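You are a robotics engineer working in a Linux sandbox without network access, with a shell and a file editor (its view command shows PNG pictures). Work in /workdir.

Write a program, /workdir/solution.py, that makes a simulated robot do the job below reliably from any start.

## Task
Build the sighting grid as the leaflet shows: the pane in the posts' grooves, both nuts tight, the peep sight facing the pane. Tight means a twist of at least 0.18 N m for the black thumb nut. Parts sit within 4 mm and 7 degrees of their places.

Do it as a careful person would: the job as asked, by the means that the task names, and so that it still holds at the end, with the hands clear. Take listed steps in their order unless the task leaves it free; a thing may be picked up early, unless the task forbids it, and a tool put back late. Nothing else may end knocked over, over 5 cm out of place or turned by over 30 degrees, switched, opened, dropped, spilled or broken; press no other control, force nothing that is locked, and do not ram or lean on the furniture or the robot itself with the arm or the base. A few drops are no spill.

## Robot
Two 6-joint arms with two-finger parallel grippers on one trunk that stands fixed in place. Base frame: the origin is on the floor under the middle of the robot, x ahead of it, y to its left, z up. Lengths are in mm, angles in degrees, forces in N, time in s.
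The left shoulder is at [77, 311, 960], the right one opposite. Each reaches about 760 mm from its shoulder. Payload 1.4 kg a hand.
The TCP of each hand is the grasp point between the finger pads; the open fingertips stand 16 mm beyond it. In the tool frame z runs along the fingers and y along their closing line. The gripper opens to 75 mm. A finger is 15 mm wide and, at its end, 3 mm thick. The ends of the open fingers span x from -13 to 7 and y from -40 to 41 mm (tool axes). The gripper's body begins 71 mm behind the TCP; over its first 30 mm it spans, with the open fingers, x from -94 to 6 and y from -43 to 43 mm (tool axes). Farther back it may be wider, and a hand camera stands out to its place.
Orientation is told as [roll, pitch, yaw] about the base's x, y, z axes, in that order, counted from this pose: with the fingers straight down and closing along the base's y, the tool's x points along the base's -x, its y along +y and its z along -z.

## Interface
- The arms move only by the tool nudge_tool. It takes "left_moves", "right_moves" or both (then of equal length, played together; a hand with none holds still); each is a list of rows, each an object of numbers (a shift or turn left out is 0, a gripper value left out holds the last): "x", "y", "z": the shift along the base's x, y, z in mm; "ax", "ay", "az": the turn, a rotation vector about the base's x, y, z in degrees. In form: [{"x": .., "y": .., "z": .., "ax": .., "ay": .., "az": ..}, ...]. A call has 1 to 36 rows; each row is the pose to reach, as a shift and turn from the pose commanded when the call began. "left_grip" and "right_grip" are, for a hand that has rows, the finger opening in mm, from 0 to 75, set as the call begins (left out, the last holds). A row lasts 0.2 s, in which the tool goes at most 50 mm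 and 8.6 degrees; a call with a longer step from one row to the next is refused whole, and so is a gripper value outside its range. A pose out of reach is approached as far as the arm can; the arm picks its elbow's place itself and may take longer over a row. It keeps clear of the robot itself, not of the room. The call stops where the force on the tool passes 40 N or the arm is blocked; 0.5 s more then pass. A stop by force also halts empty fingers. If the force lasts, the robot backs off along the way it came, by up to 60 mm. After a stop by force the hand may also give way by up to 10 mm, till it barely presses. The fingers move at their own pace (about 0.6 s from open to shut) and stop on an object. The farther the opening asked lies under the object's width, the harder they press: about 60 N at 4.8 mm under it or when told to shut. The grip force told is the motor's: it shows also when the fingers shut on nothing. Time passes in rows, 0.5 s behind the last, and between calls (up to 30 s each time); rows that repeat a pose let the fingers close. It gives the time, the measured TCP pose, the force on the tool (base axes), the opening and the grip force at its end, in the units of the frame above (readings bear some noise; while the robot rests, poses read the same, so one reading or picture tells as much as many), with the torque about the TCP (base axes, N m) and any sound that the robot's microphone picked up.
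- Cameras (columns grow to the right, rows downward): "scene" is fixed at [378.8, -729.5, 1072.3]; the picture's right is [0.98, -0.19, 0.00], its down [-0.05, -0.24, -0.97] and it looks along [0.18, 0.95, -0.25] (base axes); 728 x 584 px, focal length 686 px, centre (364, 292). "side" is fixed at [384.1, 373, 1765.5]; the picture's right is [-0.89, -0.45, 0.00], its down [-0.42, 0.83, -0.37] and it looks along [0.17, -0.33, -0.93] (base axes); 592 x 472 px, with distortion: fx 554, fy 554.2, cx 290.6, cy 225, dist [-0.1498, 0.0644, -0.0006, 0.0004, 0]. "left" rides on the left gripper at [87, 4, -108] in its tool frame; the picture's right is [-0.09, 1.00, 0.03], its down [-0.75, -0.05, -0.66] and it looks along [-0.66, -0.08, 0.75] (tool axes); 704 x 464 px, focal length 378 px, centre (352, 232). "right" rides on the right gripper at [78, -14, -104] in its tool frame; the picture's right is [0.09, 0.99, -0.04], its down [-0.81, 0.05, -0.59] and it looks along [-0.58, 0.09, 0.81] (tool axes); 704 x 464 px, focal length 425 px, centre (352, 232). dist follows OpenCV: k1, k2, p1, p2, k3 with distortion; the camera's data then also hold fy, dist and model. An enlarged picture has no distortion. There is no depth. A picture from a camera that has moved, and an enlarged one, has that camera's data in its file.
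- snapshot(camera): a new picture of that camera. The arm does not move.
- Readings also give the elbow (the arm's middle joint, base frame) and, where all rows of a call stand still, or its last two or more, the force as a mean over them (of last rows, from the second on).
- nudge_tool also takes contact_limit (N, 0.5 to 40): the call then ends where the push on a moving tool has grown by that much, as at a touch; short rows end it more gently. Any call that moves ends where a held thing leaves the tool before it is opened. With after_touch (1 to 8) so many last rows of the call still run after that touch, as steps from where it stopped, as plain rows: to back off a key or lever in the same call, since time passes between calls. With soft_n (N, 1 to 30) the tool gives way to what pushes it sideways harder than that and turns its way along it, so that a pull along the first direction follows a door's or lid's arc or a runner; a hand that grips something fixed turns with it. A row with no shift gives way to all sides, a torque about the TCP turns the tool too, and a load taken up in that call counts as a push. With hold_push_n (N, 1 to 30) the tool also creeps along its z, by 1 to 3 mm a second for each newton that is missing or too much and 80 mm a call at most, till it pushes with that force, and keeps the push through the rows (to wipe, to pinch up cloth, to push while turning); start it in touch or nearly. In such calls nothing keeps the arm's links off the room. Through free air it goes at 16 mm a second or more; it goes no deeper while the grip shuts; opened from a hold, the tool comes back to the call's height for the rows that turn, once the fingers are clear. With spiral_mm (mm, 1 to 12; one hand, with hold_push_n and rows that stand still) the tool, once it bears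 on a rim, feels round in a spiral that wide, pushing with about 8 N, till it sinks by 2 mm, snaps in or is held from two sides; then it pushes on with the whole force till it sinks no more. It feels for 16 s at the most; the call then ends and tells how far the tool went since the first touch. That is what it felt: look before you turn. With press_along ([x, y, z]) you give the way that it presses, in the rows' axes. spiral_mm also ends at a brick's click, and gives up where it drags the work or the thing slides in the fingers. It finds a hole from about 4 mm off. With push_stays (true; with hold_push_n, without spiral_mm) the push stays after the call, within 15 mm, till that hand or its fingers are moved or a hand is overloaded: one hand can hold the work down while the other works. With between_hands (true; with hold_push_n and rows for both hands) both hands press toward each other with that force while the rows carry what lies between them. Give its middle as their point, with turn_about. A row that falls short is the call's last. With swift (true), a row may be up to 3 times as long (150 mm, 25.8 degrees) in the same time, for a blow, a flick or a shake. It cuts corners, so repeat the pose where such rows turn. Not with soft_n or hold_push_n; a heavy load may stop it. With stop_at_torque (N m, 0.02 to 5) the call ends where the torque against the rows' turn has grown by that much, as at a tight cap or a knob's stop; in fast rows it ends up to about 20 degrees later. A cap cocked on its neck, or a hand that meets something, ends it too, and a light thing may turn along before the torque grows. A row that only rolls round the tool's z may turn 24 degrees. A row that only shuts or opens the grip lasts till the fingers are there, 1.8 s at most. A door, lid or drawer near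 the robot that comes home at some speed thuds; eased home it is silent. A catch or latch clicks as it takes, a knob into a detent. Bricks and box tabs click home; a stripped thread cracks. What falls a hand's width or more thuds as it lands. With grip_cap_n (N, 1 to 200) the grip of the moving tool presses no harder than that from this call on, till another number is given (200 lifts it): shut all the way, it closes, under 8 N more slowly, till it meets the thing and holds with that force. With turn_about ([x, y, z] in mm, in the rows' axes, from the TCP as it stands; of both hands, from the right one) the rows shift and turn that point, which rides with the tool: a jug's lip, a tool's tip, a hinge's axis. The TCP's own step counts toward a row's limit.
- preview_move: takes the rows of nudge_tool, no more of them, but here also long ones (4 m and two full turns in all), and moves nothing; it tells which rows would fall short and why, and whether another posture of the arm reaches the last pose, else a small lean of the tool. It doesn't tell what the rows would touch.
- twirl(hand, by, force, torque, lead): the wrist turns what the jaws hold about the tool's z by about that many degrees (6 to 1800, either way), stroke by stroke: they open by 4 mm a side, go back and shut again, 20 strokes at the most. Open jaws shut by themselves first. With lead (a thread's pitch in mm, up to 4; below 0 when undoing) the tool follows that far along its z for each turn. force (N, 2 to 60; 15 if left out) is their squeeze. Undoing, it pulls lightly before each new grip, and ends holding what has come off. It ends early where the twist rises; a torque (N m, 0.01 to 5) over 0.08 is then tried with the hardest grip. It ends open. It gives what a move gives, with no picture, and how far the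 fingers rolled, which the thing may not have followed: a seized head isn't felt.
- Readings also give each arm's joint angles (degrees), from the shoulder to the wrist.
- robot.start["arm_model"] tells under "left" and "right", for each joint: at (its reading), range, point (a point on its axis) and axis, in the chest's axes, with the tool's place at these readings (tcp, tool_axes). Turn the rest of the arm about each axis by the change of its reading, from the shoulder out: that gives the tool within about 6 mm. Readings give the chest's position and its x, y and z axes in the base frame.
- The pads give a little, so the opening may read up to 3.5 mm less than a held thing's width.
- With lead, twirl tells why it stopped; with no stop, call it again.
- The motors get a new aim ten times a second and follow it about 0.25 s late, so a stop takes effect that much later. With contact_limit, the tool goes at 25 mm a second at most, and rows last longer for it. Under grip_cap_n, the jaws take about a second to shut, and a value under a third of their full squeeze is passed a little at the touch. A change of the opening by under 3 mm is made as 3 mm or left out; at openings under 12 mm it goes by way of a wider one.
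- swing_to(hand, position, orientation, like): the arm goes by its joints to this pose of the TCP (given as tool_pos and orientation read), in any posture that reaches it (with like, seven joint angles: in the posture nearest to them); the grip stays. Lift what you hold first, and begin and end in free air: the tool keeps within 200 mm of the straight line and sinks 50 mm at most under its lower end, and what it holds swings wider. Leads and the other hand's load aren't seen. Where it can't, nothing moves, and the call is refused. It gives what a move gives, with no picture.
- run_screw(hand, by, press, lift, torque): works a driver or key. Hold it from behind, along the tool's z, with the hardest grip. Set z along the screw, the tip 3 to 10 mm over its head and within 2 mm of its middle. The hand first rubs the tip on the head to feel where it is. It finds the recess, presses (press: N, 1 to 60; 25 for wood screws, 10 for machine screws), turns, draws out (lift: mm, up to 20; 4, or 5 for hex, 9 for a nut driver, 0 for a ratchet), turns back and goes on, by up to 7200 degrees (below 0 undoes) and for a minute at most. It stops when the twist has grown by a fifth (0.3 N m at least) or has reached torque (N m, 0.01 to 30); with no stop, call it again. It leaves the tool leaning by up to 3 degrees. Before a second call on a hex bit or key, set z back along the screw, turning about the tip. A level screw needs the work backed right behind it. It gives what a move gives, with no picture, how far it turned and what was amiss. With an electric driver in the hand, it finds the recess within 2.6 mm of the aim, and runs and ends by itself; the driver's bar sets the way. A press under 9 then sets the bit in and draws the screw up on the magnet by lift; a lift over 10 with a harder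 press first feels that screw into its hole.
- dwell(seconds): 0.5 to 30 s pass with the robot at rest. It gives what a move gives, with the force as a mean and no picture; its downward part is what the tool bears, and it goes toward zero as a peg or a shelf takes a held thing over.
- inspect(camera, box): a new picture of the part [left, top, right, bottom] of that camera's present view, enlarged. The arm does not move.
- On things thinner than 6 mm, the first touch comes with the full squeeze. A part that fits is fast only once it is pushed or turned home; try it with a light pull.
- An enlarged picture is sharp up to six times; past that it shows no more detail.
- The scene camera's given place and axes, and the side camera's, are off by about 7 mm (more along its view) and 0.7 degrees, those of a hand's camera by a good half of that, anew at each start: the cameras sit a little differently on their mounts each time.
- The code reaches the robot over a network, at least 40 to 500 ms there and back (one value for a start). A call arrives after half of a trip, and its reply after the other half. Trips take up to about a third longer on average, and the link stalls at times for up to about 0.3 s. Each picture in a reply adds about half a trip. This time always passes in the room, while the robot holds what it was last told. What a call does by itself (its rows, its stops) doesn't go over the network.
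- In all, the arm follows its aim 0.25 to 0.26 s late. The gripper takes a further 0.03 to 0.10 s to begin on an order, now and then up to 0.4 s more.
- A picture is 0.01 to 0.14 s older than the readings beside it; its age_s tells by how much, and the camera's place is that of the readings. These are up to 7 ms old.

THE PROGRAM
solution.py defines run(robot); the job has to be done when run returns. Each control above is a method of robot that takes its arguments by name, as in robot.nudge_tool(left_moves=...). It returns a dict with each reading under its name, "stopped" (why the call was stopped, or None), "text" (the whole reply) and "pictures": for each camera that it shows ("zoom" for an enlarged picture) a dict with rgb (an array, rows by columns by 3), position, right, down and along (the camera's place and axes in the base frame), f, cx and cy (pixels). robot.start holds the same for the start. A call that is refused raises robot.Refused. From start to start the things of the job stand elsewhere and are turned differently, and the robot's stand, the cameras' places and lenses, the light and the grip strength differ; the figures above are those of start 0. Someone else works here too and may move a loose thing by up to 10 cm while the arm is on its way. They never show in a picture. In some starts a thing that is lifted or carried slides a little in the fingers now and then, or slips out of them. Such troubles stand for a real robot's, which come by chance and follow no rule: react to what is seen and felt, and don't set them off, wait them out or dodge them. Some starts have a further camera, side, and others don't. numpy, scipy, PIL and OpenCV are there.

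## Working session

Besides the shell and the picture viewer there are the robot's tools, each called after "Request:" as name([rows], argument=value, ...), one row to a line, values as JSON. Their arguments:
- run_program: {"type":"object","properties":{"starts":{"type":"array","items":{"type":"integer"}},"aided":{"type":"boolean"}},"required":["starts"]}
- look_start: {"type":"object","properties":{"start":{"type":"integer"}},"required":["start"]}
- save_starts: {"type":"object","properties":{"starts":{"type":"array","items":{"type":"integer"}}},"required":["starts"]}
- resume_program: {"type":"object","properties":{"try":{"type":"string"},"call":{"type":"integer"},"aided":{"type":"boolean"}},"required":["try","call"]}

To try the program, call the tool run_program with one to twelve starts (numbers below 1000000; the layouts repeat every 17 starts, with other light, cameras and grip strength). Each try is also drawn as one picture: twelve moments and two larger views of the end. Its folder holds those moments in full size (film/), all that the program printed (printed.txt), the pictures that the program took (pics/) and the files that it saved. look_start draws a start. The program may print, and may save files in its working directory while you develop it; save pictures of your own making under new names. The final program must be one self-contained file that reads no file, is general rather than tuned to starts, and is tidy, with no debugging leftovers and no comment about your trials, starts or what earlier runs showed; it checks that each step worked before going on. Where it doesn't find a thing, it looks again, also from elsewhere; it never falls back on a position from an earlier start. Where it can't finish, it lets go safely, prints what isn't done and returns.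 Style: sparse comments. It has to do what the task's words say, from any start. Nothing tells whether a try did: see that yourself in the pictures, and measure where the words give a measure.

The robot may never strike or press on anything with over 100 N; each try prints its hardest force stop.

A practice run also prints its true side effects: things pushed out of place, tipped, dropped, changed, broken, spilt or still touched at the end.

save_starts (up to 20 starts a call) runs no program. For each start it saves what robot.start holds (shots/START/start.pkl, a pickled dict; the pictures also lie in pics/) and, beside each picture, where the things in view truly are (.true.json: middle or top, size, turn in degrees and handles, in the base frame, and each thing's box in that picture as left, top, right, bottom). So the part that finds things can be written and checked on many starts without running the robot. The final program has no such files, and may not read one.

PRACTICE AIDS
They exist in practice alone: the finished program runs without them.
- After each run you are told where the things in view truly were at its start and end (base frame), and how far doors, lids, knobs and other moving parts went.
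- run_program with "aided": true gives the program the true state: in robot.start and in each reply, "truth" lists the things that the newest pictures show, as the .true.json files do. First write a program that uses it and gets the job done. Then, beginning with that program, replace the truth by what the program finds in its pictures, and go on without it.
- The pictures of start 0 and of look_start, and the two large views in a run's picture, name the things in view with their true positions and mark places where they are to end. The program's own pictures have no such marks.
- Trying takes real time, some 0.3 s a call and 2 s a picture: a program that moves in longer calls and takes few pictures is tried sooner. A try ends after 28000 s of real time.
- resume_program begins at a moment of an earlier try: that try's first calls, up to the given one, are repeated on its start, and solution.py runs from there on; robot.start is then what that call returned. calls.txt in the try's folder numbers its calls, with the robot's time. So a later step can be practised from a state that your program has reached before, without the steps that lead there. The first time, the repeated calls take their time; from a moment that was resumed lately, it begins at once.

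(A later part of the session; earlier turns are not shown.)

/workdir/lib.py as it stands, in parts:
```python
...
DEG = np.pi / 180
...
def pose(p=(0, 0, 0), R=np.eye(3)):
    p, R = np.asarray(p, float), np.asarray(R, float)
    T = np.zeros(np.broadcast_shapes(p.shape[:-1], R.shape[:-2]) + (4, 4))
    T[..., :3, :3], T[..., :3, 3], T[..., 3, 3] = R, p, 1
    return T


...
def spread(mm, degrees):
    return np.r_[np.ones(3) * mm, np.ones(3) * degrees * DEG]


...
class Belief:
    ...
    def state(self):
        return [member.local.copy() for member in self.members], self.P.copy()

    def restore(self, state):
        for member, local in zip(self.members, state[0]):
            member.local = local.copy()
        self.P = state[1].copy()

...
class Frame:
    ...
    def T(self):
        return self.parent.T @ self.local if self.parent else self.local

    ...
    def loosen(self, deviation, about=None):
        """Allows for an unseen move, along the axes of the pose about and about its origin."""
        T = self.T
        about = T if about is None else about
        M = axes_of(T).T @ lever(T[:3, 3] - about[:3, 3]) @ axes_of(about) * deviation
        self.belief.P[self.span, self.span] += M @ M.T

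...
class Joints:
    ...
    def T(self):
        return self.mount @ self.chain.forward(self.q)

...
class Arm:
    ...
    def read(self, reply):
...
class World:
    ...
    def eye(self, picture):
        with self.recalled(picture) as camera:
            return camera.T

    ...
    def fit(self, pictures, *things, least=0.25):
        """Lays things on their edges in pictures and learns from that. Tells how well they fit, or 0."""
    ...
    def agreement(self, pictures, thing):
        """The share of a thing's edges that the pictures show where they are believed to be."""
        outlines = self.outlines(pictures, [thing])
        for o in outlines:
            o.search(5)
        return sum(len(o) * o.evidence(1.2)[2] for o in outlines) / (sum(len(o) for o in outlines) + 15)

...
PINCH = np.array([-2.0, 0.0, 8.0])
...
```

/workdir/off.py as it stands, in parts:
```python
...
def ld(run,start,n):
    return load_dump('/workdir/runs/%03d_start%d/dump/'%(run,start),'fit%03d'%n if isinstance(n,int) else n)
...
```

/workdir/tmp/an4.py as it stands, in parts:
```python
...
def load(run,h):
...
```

```bash
cd /workdir && cat src/90_job.py src/75_seats.py src/78_choice.py
```

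```text
TOUR = np.array([(30, 5, 90, 70, -15, -5), (40, -5, 90, 80, 0, 55), (30, 20, 78, 85, 0, 0),
                 (20, 5, 90, 70, -15, -80), (-15, 0, 95, 80, -10, -60), (-25, -5, 95, 70, 0, -100)]) * DEG
PARTS = (("post", POST), ("post", POST), ("pane", PANE), ("rail", RAIL), ("nut", NUT), ("nut", NUT),
         ("stem", STEM), ("peep sight", PEEP))


class Job(Worker):
    """Follows the leaflet, and takes stock anew whenever a step goes wrong."""

    PATIENCE = 12

    def __init__(self, robot):
        super().__init__(robot)
        self.base, self.holder, self.stand, *self.parts = (
            Thing(name, shape, self.world.table)
            for name, shape in (("base", BASE), ("post holder", HOLDER), ("pane holder", STAND), *PARTS))
        self.failed, self.tight, self.homes, self.tows = [], [], {}, collections.Counter()

    def occupant(self, seat):
        return next((part for part in self.world.things if part.seat and part.seat.name == seat.name), None)

    def seats(self):
        """The seats in the leaflet's order. Each may be asked for once those before it are filled."""
        sockets = [post_socket(self.base, index) for index in (0, 1)]
        yield from sockets
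        posts = [self.occupant(seat) for seat in sockets]
        yield from (grooves(posts), studs(posts), stud(posts[0], 0), stud(posts[1], 1))
        foot = socket("in the base", STEM, self.base, 0, STEM_Y)
        yield foot
        yield pin(self.occupant(foot), self.base)

    def pending(self):
        """The first seat that is empty or whose nut isn't tight, or None."""
        for seat in self.seats():
            part = self.occupant(seat)
            if not part or part.shape is NUT and part not in self.tight:
                return seat
        return None

    def free_berths(self, shape):
        berths = [berth(host, index) for host in self.world.things for index in range(len(host.shape.berths))]
        return [seat for seat in berths if seat.shape is shape and not self.occupant(seat)]

    def free_homes(self, shape):
        """The empty places in the holders that such parts came from, in all the turns that fit."""
        return [seat.turned(quarters * np.pi / 2) for seat in self.homes.values()
                if seat.shape is shape and not self.occupant(seat) for quarters in range(4 if shape is POST else 1)]

    def tour(self, variation):
        """Takes pictures of the whole table."""
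        world = self.world
        for arm in world.arms:
            with contextlib.suppress(Setback):
                self.park(arm)
        pictures = [world.snapshot(camera) for camera in world.fixed]
        for arm in (arm for arm in world.arms if not arm.load):
            for stop in TOUR + variation * DEG * self.rng.uniform((-15, 0, -15, -25, -20, -20), (15, 15, 0, 0, 20, 20), TOUR.shape):
                with contextlib.suppress(Setback):
                    self.travel(arm, stop * arm.chain.sense[[0, 1, 1, 1, 0, 0]], 75)
                    pictures.append(world.snapshot(arm.side))
        return pictures

    def survey(self):
        """Finds everything that is not where it was believed to be."""
        world, everything = self.world, [self.base, self.stand, self.holder, *self.parts]
        for variation in (0, 1, 1):
            if world.things:
                world.belief.unlearn(0.1 + 0.2 * variation)
                self.unsettle(*world.resting, by=2)
            finder, start = Finder(world, self.tour(variation)), world.belief.state()
            if world.things:
                finder.register()
            elif not finder.first(self.base):
                continue
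            for group in (everything[:7], everything[7:]):
                if [thing for thing in group if not finder.confirms(thing) and self.search(finder, thing)]:
                    finder.start_afresh(start)
            world.clutter = Clutter(world, finder.views())
            trace("SURVEY", [thing.name for thing in everything if thing not in world.things], truth_check(world))
            if all(thing in world.things for thing in everything):
                return

    def search(self, finder, thing):
        """Looks for a thing in the seats where it may be, then on the table. What it holds goes with it."""
        world = self.world
        riders = [other for other in world.things if other.rests_on(thing)]
        world.forget(thing, *riders)
        seats = [thing.seat] + [move.seat for move in self.failed[-1:] if move.thing is thing] + self.free_berths(thing.shape)
        seats = [seat for seat in seats if seat and seat.hosts and all(host in world.things for host in seat.hosts)]
        if finder.among(thing, seats):
            if thing.seat.hosts[0] is self.holder:
                world.turn_right(finder.pictures, thing, 4)
        elif thing.shape.rests and finder.find(thing):
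            thing.seat = None
            if thing is self.base:
                world.turn_right(finder.pictures, thing, 2)
        else:
            return False
        if not thing.shape.berths:
            world.things += riders
        return True

    def gets_shut_in(self, part):
        """Whether the finished frame would keep the hands from a part."""
        frame = self.base.T, np.array([-88, 36, 0]), np.array([88, 60, 165])
        return Choice(self.world, part, planned=[frame]).taking.min() > Choice(self.world, part).taking.min() + 1

    def put_aside(self, parts, planned=(), shelving=True):
        """Takes one of some parts out of the way, and tells whether it could. The rail may wait on the base."""
        for part in parts:
            choice = Choice(self.world, part, self.failed)
            on_base = choice.into([shelf(self.base)] * (part.shape is RAIL))
            move = shelving and on_base or choice.into(choice.spots(part.shape.rests[:1], planned)) or on_base
            if move:
                self.attempt(move)
                return True
        return False

    def put_away(self, thing):
        """The best move that rids a hand of its load."""
        choice = Choice(self.world, thing)
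        return choice.into(self.free_homes(thing.shape)) or choice.into(choice.spots(thing.shape.rests))

    def move_on(self, thing, seat):
        """What to do with a thing that is still in the hand: by turns, try its seat again or put it away."""
        again = Choice(self.world, thing).into([seat]) if thing.shape is seat.shape else None
        if again and sum(move.thing is thing for move in self.failed) % 2:
            return again
        return self.put_away(thing) or again

    def spare(self, seat):
        """The parts that could fill a seat."""
        placed = [self.occupant(earlier) for earlier in itertools.takewhile(lambda s: s.name != seat.name, self.seats())]
        return [part for part in self.world.things if part.shape is seat.shape and part not in placed]

    def move_toward(self, seat):
        choices = [Choice(self.world, part, self.failed) for part in self.spare(seat)]
        moves = [choice.into([seat]) for choice in choices]
        if not any(move and move.cost < 5 for move in moves):
            wrongly = [seat.turned(quarters * np.pi / 2, "turned wrongly " + seat.name) for quarters in (1, 2, 3)]
            stopovers = wrongly + self.free_homes(POST) if seat.shape is POST else []
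            moves = [choice.toward(seat, stopovers) for choice in choices]
        return min(filter(None, moves), key=lambda move: move.cost, default=None)

    def attempt(self, move):
        seat = move.thing.seat
        if seat and seat.hosts[0].shape.berths:
            self.homes.setdefault(seat.name, seat.turned(yaw_of(inv(seat.where()) @ move.thing.T)))
        try:
            self.carry(move)
        except Setback:
            self.failed.append(move)
            raise

    def tow(self, things):
        """Tows one of some things that lies awkwardly, or clears its way. Tells whether it did."""
        for thing in things:
            towing = (BaseTowing if thing is self.base else Towing)(self, thing)
            if not towing.arm or self.tows[thing] > 2:
                continue
            if parts := towing.in_the_way(towing.poses):
                return self.put_aside(parts, towing.swept(towing.poses), thing is not self.base)
            self.tows[thing] += 1
            towing.run()
            return True
        return False

    def prepare(self):
        """Does one thing that is best done while the base is empty, and tells whether there was one."""
        loose = [part for part in self.parts if part in self.world.things and not part.seat]
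        return self.tow([self.base, *loose]) or self.put_aside(filter(self.gets_shut_in, loose))

    def advance(self, seat):
        """Does the next thing toward filling a seat, or tightens the nut that is in it."""
        nut, load = self.occupant(seat), next((arm.load for arm in self.world.arms if arm.load), None)
        if nut:
            Screwing(self, nut).run()
            self.tight.append(nut)
        elif load or seat.name != next(self.seats()).name or not self.prepare():
            move = self.move_on(load, seat) if load else self.move_toward(seat)
            if (not move or move.cost > 5) and not load and self.tow(self.spare(seat)):
                return
            if not move:
                raise Setback(f"the part that goes {seat.name} is not found within reach")
            self.attempt(move)

    def withdraw(self):
        """Backs the hands off the work."""
        for arm in self.world.arms:
            if arm.load and (arm.lost or arm.opening < HANDLING[arm.load.shape].width - 5):
                arm.load.attach(self.world.table)
                self.world.forget(arm.load)
                arm.load = None
            with contextlib.suppress(Setback):
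                if not arm.load:
                    arm.jaws(min(arm.opening + 22, 75) if arm.grip < 20 else arm.grip)
                if Space(self.world, arm).clearance(arm.q[None], arm.opening)[0] < 12:
                    arm.slide(backed_off(arm.T, 40))

    def build(self):
        """Goes on until a survey leaves nothing to do, or one seat has taken too many attempts."""
        for arm in self.world.arms:
            self.world.fit([arm.view], *arm.fingers.values())
        self.survey()
        attempts = collections.Counter()
        while self.base in self.world.things and (seat := self.pending()) and attempts[seat.name] < self.PATIENCE:
            attempts[seat.name] += 1
            try:
                self.advance(seat)
                if self.pending():
                    continue
            except Setback as setback:
                print(f"Setback: {setback}.")
                trace("SETBACK", setback)
                self.withdraw()
            self.survey()

    def leave(self):
        """Sets down what the hands still hold, and takes them clear of the work."""
        for arm in self.world.arms * 2:
            with contextlib.suppress(Setback):
                if arm.load:
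                    choice = Choice(self.world, arm.load)
                    move = self.put_away(arm.load) or choice.into(choice.spots([(np.eye(4), 2 * np.pi)]))
                    if move:
                        self.carry(move)
                self.park(arm)

    def report(self):
        if self.base not in self.world.things:
            return "Not done: the base is not found."
        seat = self.pending()
        if not seat:
            return "The sighting grid is built and both nuts are tight."
        what = "tightening the nut" if self.occupant(seat) else "putting the " + next(n for n, shape in PARTS if shape is seat.shape)
        return f"Not done: {what} {seat.name}, and the steps after that."


def run(robot):
    job = Job(robot)
    job.build()
    job.leave()
    print(job.report())
class Seat:
    """Where a part can stay. It goes in straight down by depth, with its ends at +-reach along its x."""

    def __init__(self, name, shape, hosts, where, depth=0.0, reach=0.0, play=1.0, standoff=0.0):
        self.name, self.shape, self.hosts, self.where = name, shape, hosts, where
        self.depth, self.reach, self.play, self.standoff = depth, reach, play, standoff
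        self.slack = 20 if depth > 100 else 0

    @property
    def holder(self):
        """What a part in this seat moves with, or None."""
        return self.hosts[0].parent if len(self.hosts) > 1 else next(iter(self.hosts), None)

    def above(self, height):
        """The part's pose when it is this high over the mouth."""
        T = self.where()
        return shifted(T, (self.depth + height) * (T[:3, 2] if self.hosts else UP))

    def short_of(self, T, arm):
        """The pose T, moved toward an arm as far as it takes to be clear of what stands round the mouth."""
        normal = self.where()[:3, 1]
        return shifted(T, normal * self.standoff * np.sign(normal @ (arm.chain.root - T[:3, 3])))

    def turned(self, yaw, name=None):
        """The same seat for a part that is turned in it."""
        return Seat(name or self.name, self.shape, self.hosts, lambda: self.where() @ upright(0, 0, 0, yaw),
                    self.depth, self.reach, self.play)

    def poses(self):
        """All the poses in which the part fills the seat."""
        return self.where() @ upright(0, 0, 0, np.arange(0, 6.28, self.shape.period or np.pi / 6))

    def heights(self, thing):
        """How high the two ends of a part are over the mouth."""
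        return apply(inv(self.above(0)) @ thing.T, np.outer((-1, 1), (self.reach, 0, 0)))[:, 2]


def spot(shape, table, T):
    local = inv(table.T) @ T
    return Seat("on the table", shape, [], lambda: table.T @ local)


def shelf(base):
    return Seat("on the base", RAIL, [base], lambda: base.T @ pose((0, -42, BASE_TOP)), reach=POST_X)


def berth(host, index):
    shape, local = host.shape.berths[index]
    depth = host.shape.corners[:, 2].max() - local[2, 3]
    return Seat(f"in place {index + 1} of the {host.name}", shape, [host], lambda: host.T @ local,
                depth, *((8, 1.0) if shape is POST else (65, 0.5)))


def socket(name, shape, base, x, y, yaw=0.0):
    return Seat(name, shape, [base], lambda: base.T @ upright(x, y, BASE_TOP - TENON, yaw), TENON, 8, 0.7)


def post_socket(base, index):
    """A post's seat in the base, with its groove facing inward."""
    return socket(f"in socket {index + 1}", POST, base, (2 * index - 1) * POST_X, POST_Y, index * np.pi)


def across(posts, mouth, depth):
    """The level pose midway between the posts at a height of theirs, lowered by depth."""
    a, b = (at(post.T, mouth) for post in posts)
    return upright(*((a + b) / 2 - depth * UP), np.arctan2(b[1] - a[1], b[0] - a[0]))


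def grooves(posts):
    depth = POST_TOP - TENON
    return Seat("in the grooves", PANE, posts, lambda: across(posts, (9, 0, POST_TOP), depth), depth, 65, 0.35, 28)


def studs(posts):
    depth = STUD_TOP - POST_TOP
    return Seat("on the posts", RAIL, posts, lambda: across(posts, (0, 0, STUD_TOP), depth), depth, POST_X, 0.55)


def stud(post, index):
    """Where a nut rests before it is turned."""
    return Seat(f"on stud {index + 1}", NUT, [post], lambda: post.T @ pose((0, 0, THREAD_TOP)), STUD_TOP - THREAD_TOP, 0, 0.5)


def pin(stem, base):
    def where():
        quarters = np.round(yaw_of(inv(stem.T) @ base.T) / (np.pi / 2))
        return stem.T @ upright(0, 0, STEM_TOP, quarters * np.pi / 2)
    return Seat("on the stem", PEEP, [stem], where, PIN_TOP - STEM_TOP, 4, 0.6)
class Move:
    """One arm takes a thing with a grasp, leaning its hand if need be, and leaves it in a seat, turned like target."""

    def __init__(self, cost, arm, thing, grip, width, lean, seat, target):
        self.cost, self.arm, self.thing, self.seat = cost, arm, thing, seat
        self.grip, self.width, self.lean = grip, width, lean
        self.turn = inv(seat.where()) @ target

    def above(self, height):
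        return self.seat.above(height) @ self.turn


def lift_for(thing):
    return 16 + (thing.seat.depth if thing.seat else 0)


class Choice:
    """The ways in which the two arms can move one thing, or the arm that holds it can leave it."""

    REGRASP = 2.5
    LEANS = pose(PINCH - np.outer((0, 4, 4), UP), rot(0, np.array([0, 9, -9]) * DEG)) @ pose(-PINCH)

    def __init__(self, world, thing, failed=(), planned=()):
        self.world, self.thing, how = world, thing, HANDLING[thing.shape]
        self.spaces = [Space(world, arm, [thing], True, planned) for arm in world.arms]
        if any(arm.load is thing for arm in world.arms):
            self.grasps, self.leans = inv(thing.local)[None], np.zeros((2, 1), int)
            self.taking = np.array([[0 if arm.load is thing else np.inf] for arm in world.arms])
            return
        self.grasps, self.own = how.grasps, np.tile(how.costs, (2, 1))
        for move in failed:
            if move.thing is thing:
                apart = norm((self.grasps - move.grip)[:, :3].reshape(-1, 12) / np.tile((0.3, 0.3, 0.3, 30), 3))
                self.own[world.arms.index(move.arm)] += 0.2 + 0.8 * np.exp(-apart ** 2)
        leans = self.LEANS[:1 if thing.seat else None]
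        taking = np.array([0.5 * self.costs(thing.T, lift_for(thing), lean) + 2 * (k > 0) for k, lean in enumerate(leans)])
        self.taking, self.leans = taking.min(0) + self.own, taking.argmin(0)

    def costs(self, T, lift, lean=np.eye(4)):
        return np.array([rate(space, self.thing.shape, T, self.grasps @ lean, lift) for space in self.spaces])

    def leaving(self, seat, T):
        """The costs of leaving the thing in a seat. In a deep one it may slide down the last bit by itself."""
        return np.min([self.costs(shifted(T, slack * UP), seat.depth + 10 - slack) + slack / 15 for slack in {0, seat.slack}], 0)

    def best(self, ends, leaving):
        """The cheapest move to one of the ends (seat, pose), given the costs of leaving the thing there, or None."""
        total = self.taking + np.reshape(leaving, (-1, *self.taking.shape))
        if not np.isfinite(total).any():
            return None
        end, arm, grip = np.unravel_index(total.argmin(), total.shape)
        return Move(total.min(), self.world.arms[arm], self.thing, self.grasps[grip], HANDLING[self.thing.shape].widths[grip],
                    self.LEANS[self.leans[arm, grip]], *ends[end])

    def spots(self, rests, planned=()):
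        """Seats on free parts of the table within easy reach, clear of the planned boxes."""
        world, shape, seats = self.world, self.thing.shape, []
        cells = ground(AREA, Clutter.CELL, world.table.place[2])
        taken = Space(world, world.arms[0], [self.thing], True, planned).boxes
        free = np.minimum(world.clutter.room, taken.distance(cells + 10 * UP))
        for T in (upright(0, 0, 0, yaw) @ rest for rest, period in rests for yaw in np.arange(0, period or 0.1, np.pi / 6)):
            footprint = np.unique(np.round(apply(T, shape.sketch)[:, :2] / Clutter.CELL).astype(int), axis=0)
            room = np.min([np.roll(free, -offset, (0, 1)) for offset in footprint], 0)
            for wish in ((340, 0), (340, 170), (340, -170), (320, 320), (320, -320)):
                cost = np.where(room > 18, norm(cells[..., :2] - wish) + 3 * np.maximum(55 - room, 0), np.inf)
                if cost.min() < 250:
                    seats.append(spot(shape, world.table, shifted(T, cells[np.unravel_index(cost.argmin(), cost.shape)])))
        return seats

    def into(self, seats):
        """The best move straight into one of the seats."""
        ends = [(seat, T) for seat in seats for T in seat.poses()]
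        return self.best(ends, [self.leaving(*end) for end in ends])

    def toward(self, seat, stopovers):
        """The move into a seat, or the first of several by way of the stopovers or the table if that is much easier."""
        rests = [rest for rest in self.thing.shape.rests if tilt_of(self.thing.T) > 0.5 or tilt_of(rest[0]) < 0.5]
        ends = [(stop, T) for stop in [seat, *stopovers, *self.spots(rests)] for T in stop.poses()]
        final = np.array([stop is seat for stop, _ in ends])[:, None, None]
        there = np.array([self.leaving(*end) for end in ends])
        leaving = np.where(final, there, np.inf)
        for _ in range(3):
            onward = (0.5 * there + self.own + leaving.min(0)).min((1, 2), keepdims=True)
            leaving = np.where(final, there, 0.5 * there + self.REGRASP + onward)
        return self.best(ends, leaving)
```

```bash
cd /workdir && cat exp/dbg.py && cat t.sh off.py && ./t.sh 38 14 '===== pane' '===== rail' | cut -c1-210 | head -150
```

```text
import pickle, time, os, types
np.set_printoptions(precision=2, suppress=True, linewidth=200)
U6 = spread(1, 1)
DBG = dict(n=0, draw=True, dump=True, seen={}, t0=time.time(), log=None)
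def trace(*a):
    if DBG['log'] is None: DBG['log'] = open('trace.txt', 'w')
    print('%5.0f' % (time.time()-DBG['t0']), *a, file=DBG['log'], flush=True)
class Dump(pickle.Pickler):
    def persistent_id(self, o):
        if isinstance(o, (type, Shape)):
            for k, v in list(globals().items())+[('FINGERS[%d]' % s, f) for s, f in FINGERS.items()]:
                if v is o: return k
        if o is DBG.get('robot') and o is not None: return 'None'
        if isinstance(o, Clutter):
            if not hasattr(o, 'saved') or not os.path.exists(DBG['dir']+o.saved):
                o.saved = 'c%04d' % DBG['n']; pickle.dump(o.__dict__, open(DBG['dir']+o.saved, 'wb'))
            return 'load_clutter(where+"%s")' % o.saved
        if isinstance(o, Picture):
            if not hasattr(o, 'saved'):
                DBG['p'] = DBG.get('p', 0)+1; o.saved = 'p%04d' % DBG['p']
                pickle.dump({k: v for k, v in o.__dict__.items() if k in ('camera', 'f', 'centre', 'rgb', 'bend', 'size', 'told', 'stances')}, open(DBG['dir']+o.saved, 'wb'))
            return 'load_picture(where+"%s")' % o.saved
    def reducer_override(self, o):
        if isinstance(o, types.FunctionType) and '<locals>' in o.__qualname__:
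            return Closure, (o.__qualname__.split('.<')[0], dict(zip(o.__code__.co_freevars, (c.cell_contents for c in o.__closure__))))
        return NotImplemented
class Closure:
    def __new__(cls, outer, cells):
        code = [c for c in eval(outer).__code__.co_consts if isinstance(c, types.CodeType)][0]
        return types.FunctionType(code, globals(), None, None, tuple(types.CellType(cells.get(k)) for k in code.co_freevars))
def load_clutter(f):
    p = Clutter.__new__(Clutter); p.__dict__.update(pickle.load(open(f, 'rb'))); return p
def load_picture(f):
    p = Picture.__new__(Picture); p.__dict__.update(pickle.load(open(f, 'rb'))); return p
def load_dump(where, name):
    class L(pickle.Unpickler):
        def persistent_load(self, k): return eval(k, globals(), dict(where=where))
    return L(open(where+name, 'rb')).load()
def dump(name, w, *rest):
    if w.robot is None: return
    import os
    DBG['robot'] = w.robot; DBG['dir'] = 'dump/'; os.makedirs('dump', exist_ok=True)
    with open('dump/'+name, 'wb') as f: Dump(f).dump((w, *rest))
def _evidence(self, width, f=Outline.evidence):
    DBG['seen'][id(self)] = self; return f(self, width)
def _fit(world, pictures, *things, f=World.fit, **k):
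    DBG['n'] += 1; DBG['seen'] = {}; T0 = things[0].T if things else None
    if DBG['dump']: dump('fit%03d' % DBG['n'], world, pictures, things)
    r = f(world, pictures, *things, **k); outlines = list(DBG['seen'].values())
    if not things: return r
    if len(things) > 3: trace('  fit', DBG['n'], 'all', pictures[0].camera, ' '.join('%s %.2f' % (o.thing.name[-4:], o.quality) for o in outlines))
    else: trace('  fit', DBG['n'], things[0].name[-5:], ' '.join('%s:%d/%.2f' % (o.picture.camera[:2], len(o), o.quality) for o in outlines), (step_between(T0, things[0].T)/U6).round(1))
    for o in outlines if DBG['draw'] else ():
        p = o.picture
        if not hasattr(p, 'drawn'): p.drawn = p.rgb[..., ::-1].copy(); p.file = 'fit%03d_%s_%d.jpg' % (DBG['n'], p.camera, pictures.index(p))
        for u, v in o.pixels: cv2.circle(p.drawn, (int(u*16), int(v*16)), 12, (255, 0, 255), -1, 16, 4)
        if world.robot: cv2.imwrite(p.file, p.drawn)
    return r
def _glide(a, path, speed=28., *r, f=Arm.glide, **k):
    q0 = a.q; f(a, path, speed, *r, **k)
    with open('glides.pkl', 'ab') as h: pickle.dump((a.side, q0, np.array(path), a.q, speed, a.drag.copy(), a.joints.weight(a.q)), h)
def _read(a, r, f=Arm.read):
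    x = [l for l in r.get('text', '').split('\n') if l and not l.startswith(('left_', 'right_', 'chest', 'clock', 'right joints', 'left joints'))]
    if x and r is not getattr(a, 'reply', r): trace('TEXT', x)
    f(a, r)
Outline.evidence, World.fit, Arm.glide, Arm.read = _evidence, _fit, _glide, _read
KIND={'grid frame base':BASE,'grooved post':POST,'grid pane':PANE,'top rail':RAIL,'sight stem':STEM,'peep sight':PEEP,'black thumb nut':NUT,'post holder':HOLDER,'pane holder':STAND}
def truth_check(world):
    tr = DBG.get('truth'); B = [t for t in world.things if t.shape is BASE]
    if not tr or not B: return ''
    x = [x for x in tr if KIND.get(x['name']) is BASE][-1]; M = upright(*x['centre'], x['yaw']*DEG)@inv(upright(*B[0].middle, yaw_of(B[0].T)))
    return 'base %d/%d ' % (norm(B[0].middle-x['centre']), yaw_of(M)/DEG)+' '.join('%.0f' % min([norm(at(M, t.middle)-x['centre']) for x in tr if KIND.get(x['name']) is t.shape]+[999]) for t in world.things)
def _snapshot(world, camera):
    r = world.robot.snapshot(camera=camera)
    for x in r.get('truth', ()):
        tr = DBG.setdefault('truth', [])
        if x['name'] in KIND and not any(y['name'] == x['name'] and norm(np.subtract(x['centre'], y['centre'])) < 1.5 for y in tr):
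            tr.append(x); print(DBG['n'], r['clock'] if 'clock' in r else '', x['name'], x['centre'], x['yaw'], x['tilt'], file=open('truth.txt', 'a'))
    return Picture(camera, r['pictures'][camera], world.stances)
World.snapshot = _snapshot
def _advance(job, seat, f=Job.advance):
    DBG['step'] = DBG.get('step', 0)+1; trace('STEP', DBG['step'], 'clock', max(a.reply['clock'] for a in job.world.arms)); dump('step%d' % DBG['step'], job.world, job); return f(job, seat)
def _free(job, f=Job.withdraw):
    DBG['free'] = DBG.get('free', 0)+1; trace('FREE', DBG['free'], 'clock', max(a.reply['clock'] for a in job.world.arms)); dump('free%d' % DBG['free'], job.world, job); return f(job)
Job.advance, Job.withdraw = _advance, _free
def resumed(robot, where, name):
    w, job = load_dump(where+'dump/', name); w.robot = robot
    for a in w.arms: a.robot = robot
    return job
Job.PATIENCE = 7
def _report(job, f=Job.report): return f(job)+' clock %d' % max(a.reply['clock'] for a in job.world.arms)
Job.report = _report
#!/bin/bash
# t.sh run start [from-pattern [to-pattern [grep]]]
cat /workdir/runs/0$1_start$2/trace.txt | awk -v a="${3:-.}" -v b="${4:-NEVER}" '$0~a{f=1} f{print} f&&$0~b{exit}' | sed 's/^ *[0-9]* //; s/  */ /g; s/\[ /[/g; s/ \]/]/g; s/-0\. /0 /g; s/\. / /g' | grep -E -- "${5:-.}" | cut -c1-150
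exec(open('/workdir/lib.py').read()); exec(open('/workdir/exp/dbg.py').read())
from tl import *
import sys
DBG['log']=sys.stdout; DBG['dump']=False
def ld(run,start,n):
    return load_dump('/workdir/runs/%03d_start%d/dump/'%(run,start),'fit%03d'%n if isinstance(n,int) else n)
class R: pass
def survey(i):
    s,out=pickle.load(open(glob.glob(f'/workdir/runs/*_start{i}/survey.pkl')[0],'rb'))
    r=R(); r.start=s; tr=s['truth']+sum((o[3] for o in out),[])
    return r,out,list({(t['name'],tuple(np.round(np.array(t['centre'])/8))):t for t in tr}.values())
def stance(w,o):
    for a,(reply,cmd) in zip(w.arms,o[2]): a.command=cmd; a.read(dict(reply,text=''))
    return Picture(o[0],o[1])
===== pane in the grooves right 3.3 tilt 50 clock 242.7
 fit 135 all right base 0.71 lder 0.93 post 0.55 pane 0.15
 fit 136 inger ri:91/0.42 ri:93/0.36 [0 0 0 0 0 0.1]
 fit 137 pane ri:120/0.14 [0 0 0 0 0 0.]
 fit 138 pane ri:120/0.14 sc:163/0.11 si:93/0.49 [0 0 -0.1 0 0 0.]
 fit 139 pane ri:160/0.54 [0.1 -0.1 0.1 -0.1 0 0.]
at grasp [0.36 -0.62 -0.2 0 0.14 0.03]
opening 2.0 53.1
 fit 140 pane ri:146/0.52 sc:180/0.50 si:146/0.41 [0.5 0.3 1.4 0.2 -0.4 0.2]
 load 0.5 0.51
in hand [0.44 0.09 -1.22 -0.24 -0.03 -0.1] 2.0
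 fit 141 older sc:118/0.41 si:161/0.70 [-0.2 0.3 -0.3 0 0 0.2]
 fit 142 all left base 0.62 lder 0.66 lder 0.69 post 0.64 post 0.69 rail 0.64 nut 0.67 nut 0.76
 fit 143 all right post 0.48 stem 0.53 ight 0.71
 fit 144 post ri:31/0.55 sc:363/0.56 si:43/0.48 le:256/0.79 [-0.1 0.4 -0.1 0 0 -0.1]
 fit 145 post sc:199/0.48 si:25/0.37 le:131/0.75 le:351/0.54 [-0.1 -0.1 -0.1 0 0.1 -0.4]
 fit 146 pane ri:142/0.42 sc:199/0.39 si:89/0.30 le:89/0.92 le:200/0.30 [1.4 0.6 -1.6 0.1 0.2 0.1]
 load 0.5 0.45
 fit 147 pane ri:141/0.32 sc:200/0.48 si:90/0.30 le:91/0.92 le:205/0.30 [1.4 0.5 -1.8 0.1 0.2 0.1]
 load 4 0.42
 fit 148 pane ri:145/0.57 sc:197/0.59 si:90/0.25 le:87/0.94 le:191/0.36 [0.7 0.9 -1.9 0.3 0.2 0.1]
 load 9 0.44
 fit 149 post ri:27/0.55 sc:316/0.51 si:42/0.44 le:256/0.75 [0 0 0 0 0 -0.]
 fit 150 post sc:199/0.64 si:147/0.40 le:73/0.90 le:200/0.59 [0 0 -0.1 0 0 -0.2]
 fit 151 pane ri:147/0.63 sc:140/0.48 si:110/0.32 le:190/0.62 le:132/0.52 [-0.4 0.4 0.1 0.1 0 -0.1]
 load 0.5 0.55
 aim 9.483270933223377 [2.03 2.98 2.57 0.87 -0.69 0.34] doubt [0.13 0.17 0.14 0.1 0.05 0.09]
 fit 152 post ri:27/0.71 sc:316/0.49 si:38/0.40 le:256/0.77 [0 0 0 0 0 -0.]
 fit 153 post sc:199/0.63 si:170/0.39 le:78/0.70 le:229/0.64 [0.1 -0.1 -0.1 0 0 -0.1]
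 fit 154 pane ri:145/0.51 sc:155/0.08 si:111/0.05 le:190/0.31 le:127/0.18 [-1.2 -0.1 0 -0.1 0.6 -0.2]
 load 0.5 0.3
 fit 155 pane ri:146/0.41 sc:153/0.29 si:116/0.34 le:197/0.48 le:131/0.32 [-1.4 -1.3 0.1 -0.5 0.2 0.2]
 load 4 0.35
 fit 156 pane ri:79/0.62 sc:168/0.12 si:90/0.28 le:188/0.64 le:85/0.77 [1 -10.3 0.7 -0.1 0.2 0.5]
 load 9 0.43
 aim 31.612823480376065 [-2.35 10.73 -1.7 0.55 -0.53 -0.63] doubt [0.13 0.17 0.21 0.12 0.05 0.09]
 fit 157 post ri:26/0.11 sc:312/0.05 si:37/0.02 le:256/0.04 [0 0 0 0 0 0.]
 fit 158 post ri:28/0.66 sc:318/0.46 si:23/0.82 le:241/0.73 [0.3 -0.1 0.6 -3 -0.3 0.6]
 fit 159 post sc:199/0.60 si:180/0.44 le:77/0.69 le:225/0.66 [-0.3 -0.1 -0.2 0 0 -0.1]
 fit 160 pane ri:142/0.48 sc:151/0.02 si:114/0.26 le:204/0.76 le:89/0.80 [-0.7 -1 0.3 -0.2 0 -0.5]
 load 0.5 0.46
 fit 161 pane ri:118/0.61 sc:154/0.07 si:120/0.09 le:201/0.57 le:104/0.29 [0 -3 -0.9 -1.2 -0.1 -0.2]
 load 4 0.32
 fit 162 pane ri:129/0.64 sc:155/0.08 si:106/0.20 le:202/0.72 le:109/0.63 [-0.3 -1.5 -0.1 -0.4 0.1 -0.2]
 load 9 0.39
 aim 12.377438104726465 [-0.16 4.34 0.67 0.22 -0.74 0.39] doubt [0.27 0.21 0.28 0.17 0.07 0.19]
 fit 163 post ri:26/0.06 sc:323/0.14 si:24/0.01 le:249/0.02 [0 0 0 0 0 0.]
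 fit 164 post ri:23/0.45 sc:326/0.42 si:33/0.54 le:262/0.66 [-0.2 0.2 -0.4 3 0.9 1.2]
 fit 165 post sc:196/0.60 si:186/0.46 le:70/0.51 le:229/0.60 [-0.1 -0.3 0 0 0 -0.1]
 fit 166 pane ri:77/0.69 sc:140/0.10 si:105/0.06 le:199/0.16 le:90/0.58 [-1 0.2 0.3 -0.1 0.4 0.8]
 load 0.5 0.27
 fit 167 pane ri:134/0.64 sc:152/0.06 si:94/0.07 le:194/0.09 le:111/0.11 [-1 10.5 0.3 0.1 -0.1 -0.2]
 load 4 0.14
 fit 168 pane ri:83/0.69 sc:143/0.07 si:112/0.01 le:187/0.22 le:77/0.61 [1.3 -19.4 -1.2 -1.1 0.2 -0.4]
 load 9 0.17
 aim 16.553167096257614 [1.86 -5.21 -0.66 -0.63 -1.54 -1.38] doubt [0.26 0.48 0.33 0.19 0.09 0.21]
 lower [2.65 3.14] [-0.94 -0.03 -2.89 0.3 -0.94 -0.04]
 lower [2.48 2.96] [0.08 0.1 -2.72 0.32 -1.16 0.]
 lower [2.26 2.7] [-0.03 -0.9 -2.48 0.29 -1.09 -0.09]
 lower [2.06 2.44] [0.03 -0.79 -2.25 0.27 -1.15 -0.06]
 entered [1.96 0.47]
 fit 169 post ri:43/0.29 sc:343/0.18 si:39/0.39 le:246/0.71 [-0.5 0.3 0.2 -0.5 2.9 -1.]
 fit 170 post sc:198/0.59 si:167/0.44 le:76/0.89 le:225/0.74 [0.5 -0.4 -0.1 -0.1 0 0.]
 fit 171 pane ri:124/0.69 sc:149/0.04 si:88/0.28 le:225/0.26 le:104/0.35 [0.9 -0.1 0.4 0 -0.2 -0.7]
 load 0.5 0.38
 fit 172 pane ri:141/0.66 sc:159/0.41 si:82/0.04 le:214/0.19 le:110/0.28 [-0.3 7.7 1.2 0.3 -0.5 -0.7]
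 load 4 0.28
 fit 173 pane ri:147/0.66 sc:161/0.36 si:81/0.08 le:222/0.10 le:112/0.14 [-0.2 8 1.3 0.5 -0.3 -0.8]
 load 9 0.22
 seen [2.19 0.63] [-0.67 -0.03 1.41 0.77 -1.26 1.87]
 fit 174 post ri:27/0.08 sc:333/0.27 si:41/0.47 le:253/0.71 [-0.1 0.1 0.2 0.2 0.1 0.1]
 fit 175 post sc:200/0.57 si:164/0.44 le:64/0.83 le:176/0.80 [0 -0.2 -0.1 0 0 -0.]
 fit 176 pane ri:142/0.72 sc:155/0.45 si:117/0.09 le:217/0.33 le:110/0.32 [-0.2 3.2 0.9 0.5 0.1 0.1]
 load 0.5 0.41
 fit 177 pane ri:128/0.61 sc:153/0.41 si:117/0.04 le:221/0.34 le:112/0.35 [-0.3 3.8 0.8 0.7 0.1 0.1]
 load 4 0.31
 fit 178 pane ri:144/0.70 sc:153/0.40 si:117/0.05 le:216/0.33 le:112/0.49 [-0.3 3.9 0.9 0.4 0 0.1]
 load 9 0.36
 aim 11.630772677497983 [3.41 -1.99 -1.18 0.07 -1.12 -0.09] doubt [0.24 0.28 0.23 0.15 0.07 0.2]
 fit 179 post ri:30/0.34 sc:342/0.28 si:36/0.48 le:248/0.15 [0 0 0 0 0 0.]
 fit 180 post sc:199/0.61 si:172/0.43 le:63/0.88 le:178/0.85 [0 0 0 0 0 -0.]
 fit 181 pane ri:126/0.75 sc:151/0.10 si:116/0.06 le:221/0.33 le:112/0.74 [0 -0.2 -0.2 -0.1 0 -0.]
 load 0.5 0.39
 fit 182 pane ri:126/0.75 sc:151/0.10 si:116/0.07 le:221/0.33 le:112/0.74 [0 -0.3 -0.2 -0.1 0 -0.]
 load 4 0.31
 fit 183 pane ri:143/0.72 sc:153/0.09 si:115/0.07 le:221/0.33 le:112/0.74 [0 -0.2 -0.1 0 0 -0.]
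 load 9 0.3
 aim 9.228006102333643 [3.17 0.43 -0.15 0.52 -0.73 -0.1] doubt [0.21 0.36 0.24 0.13 0.06 0.16]
 fit 184 post ri:27/0.35 sc:319/0.17 si:39/0.11 le:251/0.08 [0 0 0 0 0 0.]
 fit 185 post sc:199/0.61 si:180/0.47 le:71/0.76 le:222/0.68 [0 0 0 0 0 0.]
 fit 186 pane ri:82/0.66 sc:152/0.09 si:119/0.07 le:208/0.36 le:106/0.66 [-1.1 0.1 0 0.1 0.4 0.1]
 load 0.5 0.35
 fit 187 pane ri:109/0.59 sc:154/0.10 si:114/0.21 le:195/0.38 le:100/0.23 [0.4 -4.9 -2.4 -2.4 -0.3 0.2]
 load 4 0.24
 fit 188 pane ri:109/0.47 sc:152/0.12 si:117/0.17 le:192/0.46 le:98/0.25 [0.6 -5.6 -3.3 -2.9 -0.4 0.2]
 load 9 0.22
 aim 6.339358051497408 [2.16 -0.19 -0.21 0.65 -0.78 -0.14] doubt [0.21 0.36 0.24 0.13 0.06 0.16]
 fit 189 post ri:28/0.31 sc:335/0.03 si:39/0.08 le:248/0.03 [0 0 0 0 0 -0.]
 fit 190 post sc:199/0.54 si:178/0.55 le:69/0.55 le:222/0.65 [0 -0.1 0 0 0 -0.1]
 fit 191 pane ri:124/0.65 sc:158/0.06 si:112/0.08 le:204/0.35 le:108/0.66 [0.3 -0.9 -0.5 -0.3 -0.2 -0.1]
 load 0.5 0.37
 fit 192 pane ri:125/0.64 sc:157/0.05 si:113/0.16 le:204/0.34 le:108/0.66 [0.3 -1.2 -0.6 -0.4 -0.2 -0.1]
 load 4 0.3
 fit 193 pane ri:122/0.64 sc:158/0.05 si:111/0.15 le:203/0.35 le:108/0.65 [0.3 -1.2 -0.6 -0.4 -0.2 -0.1]
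 load 9 0.3
 aim 5.4598151770130094 [1.4 1.16 -0.38 1 -0.17 -0.3] doubt [0.21 0.38 0.25 0.14 0.06 0.16]
 lower [5.56 6.54] [1.05 0.19 -6.05 0.45 -0.38 -0.1]
 lower [2.34 3.07] [3.15 -0.5 -2.7 0.38 -1.15 -0.16]
 lower [2.41 3.13] [3.32 -0.67 -2.77 0.37 -1.15 -0.18]
 lower [2.75 2.91] [3.24 -2.06 -2.83 0.13 -1.19 -0.25]
 entered [2.19 -0.18]
 fit 194 post ri:47/0.52 sc:341/0.15 si:30/0.67 le:289/0.68 [1.5 0 0.1 -2 0 -0.6]
 fit 195 post sc:200/0.59 si:170/0.49 le:58/0.95 le:171/0.90 [-0.6 0.2 -0.1 0 0 -0.2]
 fit 196 pane ri:141/0.68 sc:148/0.17 si:87/0.08 le:221/0.10 le:103/0.11 [0.5 0.3 0.1 0.1 -0.3 0.]
 load 0.5 0.26
 fit 197 pane ri:151/0.20 sc:151/0.38 si:79/0.34 le:223/0.62 le:110/0.37 [-0.1 9.5 0.3 0.6 -0.4 -0.2]
 load 4 0.43
 fit 198 pane ri:149/0.56 sc:151/0.41 si:81/0.29 le:224/0.59 le:111/0.33 [-0.1 9.6 0.4 0.8 -0.4 -0.3]
 load 9 0.46
 seen [2.84 -1.26] [-4.31 11.81 0.79 1.84 -0.7 0.76]
 fit 199 post ri:17/0.40 sc:274/0.14 si:36/0.61 le:260/0.75 [0.6 0.3 -0.2 2.2 -4 -0.1]
 fit 200 post sc:196/0.65 si:181/0.47 le:70/0.83 le:227/0.80 [-0.4 -0.2 0 0 0 0.1]
 fit 201 pane ri:146/0.57 sc:151/0.52 si:123/0.30 le:218/0.54 le:126/0.36 [-0.4 -0.7 -1 -0.3 0.1 0.1]
 load 0.5 0.52
 aim 16.10242927416616 [-3.35 -1.55 1.05 0.79 -0.7 3.46] doubt [0.29 0.19 0.23 0.13 0.07 0.23]
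 fit 202 post ri:27/0.69 sc:313/0.25 si:35/0.46 le:256/0.30 [0.1 0.1 -0.1 0 0 0.1]
 fit 203 post sc:199/0.65 si:164/0.50 le:77/0.90 le:228/0.75 [0 0 0 0 0 0.]
 fit 204 pane ri:145/0.54 sc:157/0.45 si:94/0.28 le:182/0.58 le:125/0.30 [-0.6 0 -0.4 -0.1 0.1 -0.]
 load 0.5 0.51
 aim 0.977050367016723 [-0.34 -0.23 -1.09 0.61 0.31 -0.05] doubt [0.24 0.22 0.19 0.13 0.05 0.18]
 lower [3.42 4.58] [-0.8 -0.43 -4 0.46 0.62 -0.05]
 lower [-5.04 -3.09] [1.14 0.9 4.06 0.89 -0.24 -0.05]
 entered [-10.18 -9.81]
 fit 205 post ri:37/0.55 sc:300/0.52 si:35/0.46 le:253/0.78 [-0.2 -0.1 -0.2 0 0.5 -0.3]
 fit 206 post sc:199/0.60 si:148/0.48 le:72/0.91 le:212/0.86 [0.1 0 0 -0.1 0.2 0.2]
 fit 207 pane ri:139/0.50 sc:126/0.41 si:93/0.21 le:171/0.33 le:97/0.50 [0.3 0.4 0 0 -0.2 -0.1]
 load 0.5 0.44
 fit 208 pane ri:139/0.60 sc:124/0.39 si:93/0.19 le:174/0.32 le:92/0.40 [0.3 0.4 0 -0.1 -0.2 -0.1]
 load 4 0.38
 fit 209 pane ri:140/0.63 sc:128/0.43 si:93/0.23 le:172/0.32 le:103/0.59 [0.2 0.7 0 -0.1 -0.2 -0.1]
 load 9 0.41
 seen [-10.16 -9.66] [0.57 -0.12 -9.91 -0.19 -0.35 0.06]
 home [-0.6 -0.4] [-0.3 -1.36 -1.5 0.07 0.16 -0.06]
 fit 210 post ri:92/0.60 sc:231/0.55 si:43/0.54 le:255/0.83 [0.2 -0.2 -0.1 0 0 1.3]
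 fit 211 post ri:76/0.79 sc:152/0.63 si:40/0.58 le:101/0.62 le:277/0.69 [-0.4 0.7 0.1 0.2 -0.2 0.3]
 fit 212 pane sc:68/0.42 si:91/0.72 le:65/0.62 le:114/0.78 [0.2 0.3 0.1 0.1 0.2 -0.1]
guess pane [502 -40 820.] 0 -84 0.66
RESULT pane [0.15 0.32 0.05 0.11 0.17 -0.07] [0.14 -0.14]
STEP 5 clock 421.4
===== rail on the posts left 1.0 tilt 50 clock 421.4
```

```bash
cd /workdir && cat tmp/p7.py && export OMP_NUM_THREADS=1 OPENBLAS_NUM_THREADS=1; python3 - <<'E'
exec(open('off.py').read())
for n in (146,151,152,154,157,160):
    w,pics,things=ld(38,14,n)
    a=w.arms[1]
    print(n,'read',a.joints.read/DEG,'lag',(a.command-a.joints.read)/DEG,'play',a.joints.present[3],'wander',a.joints.local[-1]/DEG, a.opening)
    print('   T',a.T[:3,3], 'pane',a.load.place, 'force',a.reply['right_ft_force'],a.reply['right_ft_torque'])
w,pics,things=ld(38,14,154)
a=w.arms[1]; pane=things[0]
st=w.belief.state()
for s in (0.2,0.5,1.0):
  for rep in range(2):
    w.belief.restore(st); T0=pane.T; q0=a.q
    rest=slice(a.joints.span.stop-6,a.joints.span.stop)
    w.belief.P[rest,rest]+=np.eye(6)*(s*DEG)**2
    pane.loosen(spread((.5, 0.3, .5), (0.7, .75, 0.7)), a.T @ pose(PINCH))
    w.fit(pics,pane); print(s,w.agreement(pics,pane),(a.q-q0)/DEG)
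E
```

```text
def crop(w,p,t,size=300,pad=1.5):
    o=w.outlines([p],[t]); im=p.rgb[...,::-1]
    P=p.project(apply(inv(w.eye(p))@t.T,t.shape.corners)); c=(P.min(0)+P.max(0))/2; r=max(np.ptp(P,axis=0).max()/2*pad,20); k=size/2/r
    im=cv2.warpAffine(im,np.array([[k,0,size/2-k*c[0]],[0,k,size/2-k*c[1]]]),(size,size),flags=cv2.INTER_CUBIC)
    for x in o:
        x.search(5); wt=x.match(1.2*max(1,.3*x.scale.mean()))[1]
        for (u,v),g in zip((x.pixels-c)*k+size/2,wt): cv2.circle(im,(int(u*16),int(v*16)),16,(0,255,0) if g>.3 else (255,0,255),-1,16,4)
    return im
def sheet(ims,cols=4):
    ims=ims+[ims[0]*0]*(-len(ims)%cols); cv2.imwrite('tmp/a.png',np.vstack([np.hstack(ims[i:i+cols]) for i in range(0,len(ims),cols)]))
def show(specs,cols=4,size=300,after=False):
    ims=[]
    for run,st,n in specs:
        w,pics,things=ld(run,st,n)
        if after: w.fit(pics,*things)
        ims+=[crop(w,p,things[0],size) for p in pics]
    sheet(ims,cols)
146 read [ 25.67  36.61  58.82  57.99 -48.71 -58.8 ] lag [ 0.28 -0.5   0.07 -0.28 -0.47  0.14] play [ 0.95 -0.46  0.1  -0.38 -0.73  0.22] wander [ 0.11 -0.15 -0.04  0.22 -0.03  0.02] 2.0
   T [467.42  -0.81 999.19] pane [471.66 -43.22 894.35] force [-2.4, -1.4, -2.1] [0.01, 0.03, -0.06]
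151 read [ 24.47  44.9   48.15  61.75 -48.87 -60.3 ] lag [ 0.18 -0.57 -0.37 -0.05 -0.53 -0.13] play [ 0.83 -0.52 -0.48 -0.08 -0.79 -0.22] wander [ 0.08  0.04 -0.    0.08 -0.03  0.16] 2.0
   T [495.71   1.48 980.37] pane [499.56 -42.78 875.75] force [-3.1, -1.2, -2.0] [0.0, -0.04, -0.02]
152 read [ 24.5   46.07  45.38  63.39 -49.39 -60.73] lag [ 0.29 -0.25 -0.06 -0.22  0.04  0.17] play [ 0.96 -0.24 -0.08 -0.3   0.09  0.27] wander [ 0.09  0.04  0.    0.1  -0.06  0.06] 2.0
   T [497.23   3.5  984.42] pane [501.2  -39.45 879.56] force [4.4, 1.3, 1.9] [-0.02, 0.0, 0.04]
154 read [ 24.5   46.07  45.38  63.39 -49.39 -60.73] lag [ 0.29 -0.25 -0.06 -0.22  0.04  0.17] play [ 0.96 -0.24 -0.08 -0.3   0.09  0.27] wander [ 0.04  0.05 -0.01 -0.02  0.06  0.02] 2.0
   T [498.23   3.03 984.22] pane [502.51 -40.04 879.43] force [4.4, 1.3, 1.9] [-0.02, 0.0, 0.04]
157 read [ 25.47  45.88  46.47  60.79 -49.31 -58.29] lag [ 0.18 -0.33 -0.04 -0.07 -0.08 -0.02] play [ 0.83 -0.32 -0.06 -0.1  -0.16 -0.04] wander [-0.02  0.   -0.01  0.04  0.08  0.11] 2.2
   T [497.    12.06 983.29] pane [501.12 -39.49 878.16] force [-0.4, -0.5, 0.0] [0.03, -0.03, -0.02]
160 read [ 25.47  45.88  46.47  60.79 -49.31 -58.29] lag [ 0.18 -0.33 -0.04 -0.07 -0.08 -0.02] play [ 0.83 -0.32 -0.06 -0.1  -0.16 -0.04] wander [-0.04  0.02 -0.02 -0.02  0.14  0.07] 2.2
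   T [497.51  11.9  983.08] pane [501.81 -39.68 877.98] force [-0.4, -0.5, 0.0] [0.03, -0.03, -0.02]
    0   fit 1 pane ri:147/0.62 sc:153/0.42 si:110/0.37 le:197/0.63 le:124/0.40 [-1.9 -0.  -0.2  0.2  0.3  0. ]
0.2 0.5569992923019685 [-0.01 -0.08  0.17  0.24 -0.07 -0.02]
    0   fit 2 pane ri:146/0.67 sc:153/0.41 si:111/0.39 le:195/0.61 le:125/0.47 [-1.9 -0.1 -0.2  0.2  0.3  0. ]
0.2 0.5618262157295321 [-0.03 -0.08  0.18  0.2  -0.14  0.01]
    1   fit 3 pane ri:145/0.63 sc:154/0.46 si:108/0.39 le:195/0.62 le:125/0.41 [-1.9  0.1 -0.2  0.3  0.3  0. ]
0.5 0.5533408257619508 [-0.07 -0.17  0.34  0.16 -0.19 -0.1 ]
    1   fit 4 pane ri:146/0.67 sc:154/0.47 si:106/0.32 le:197/0.63 le:123/0.44 [-1.9  0.2 -0.2  0.2  0.3  0. ]
0.5 0.5601852321001798 [-0.06 -0.22  0.45  0.01 -0.25 -0.03]
    1   fit 5 pane ri:146/0.61 sc:154/0.40 si:106/0.38 le:196/0.64 le:125/0.47 [-1.9 -0.  -0.3  0.2  0.3  0. ]
1.0 0.5451373824306829 [-0.07 -0.24  0.46  0.09 -0.17 -0.11]
    1   fit 6 pane ri:146/0.71 sc:151/0.42 si:108/0.36 le:194/0.64 le:124/0.46 [-1.9  0.  -0.3  0.3  0.3  0. ]
1.0 0.562819183005313 [-0.12 -0.34  0.69 -0.12 -0.37 -0.09]
```

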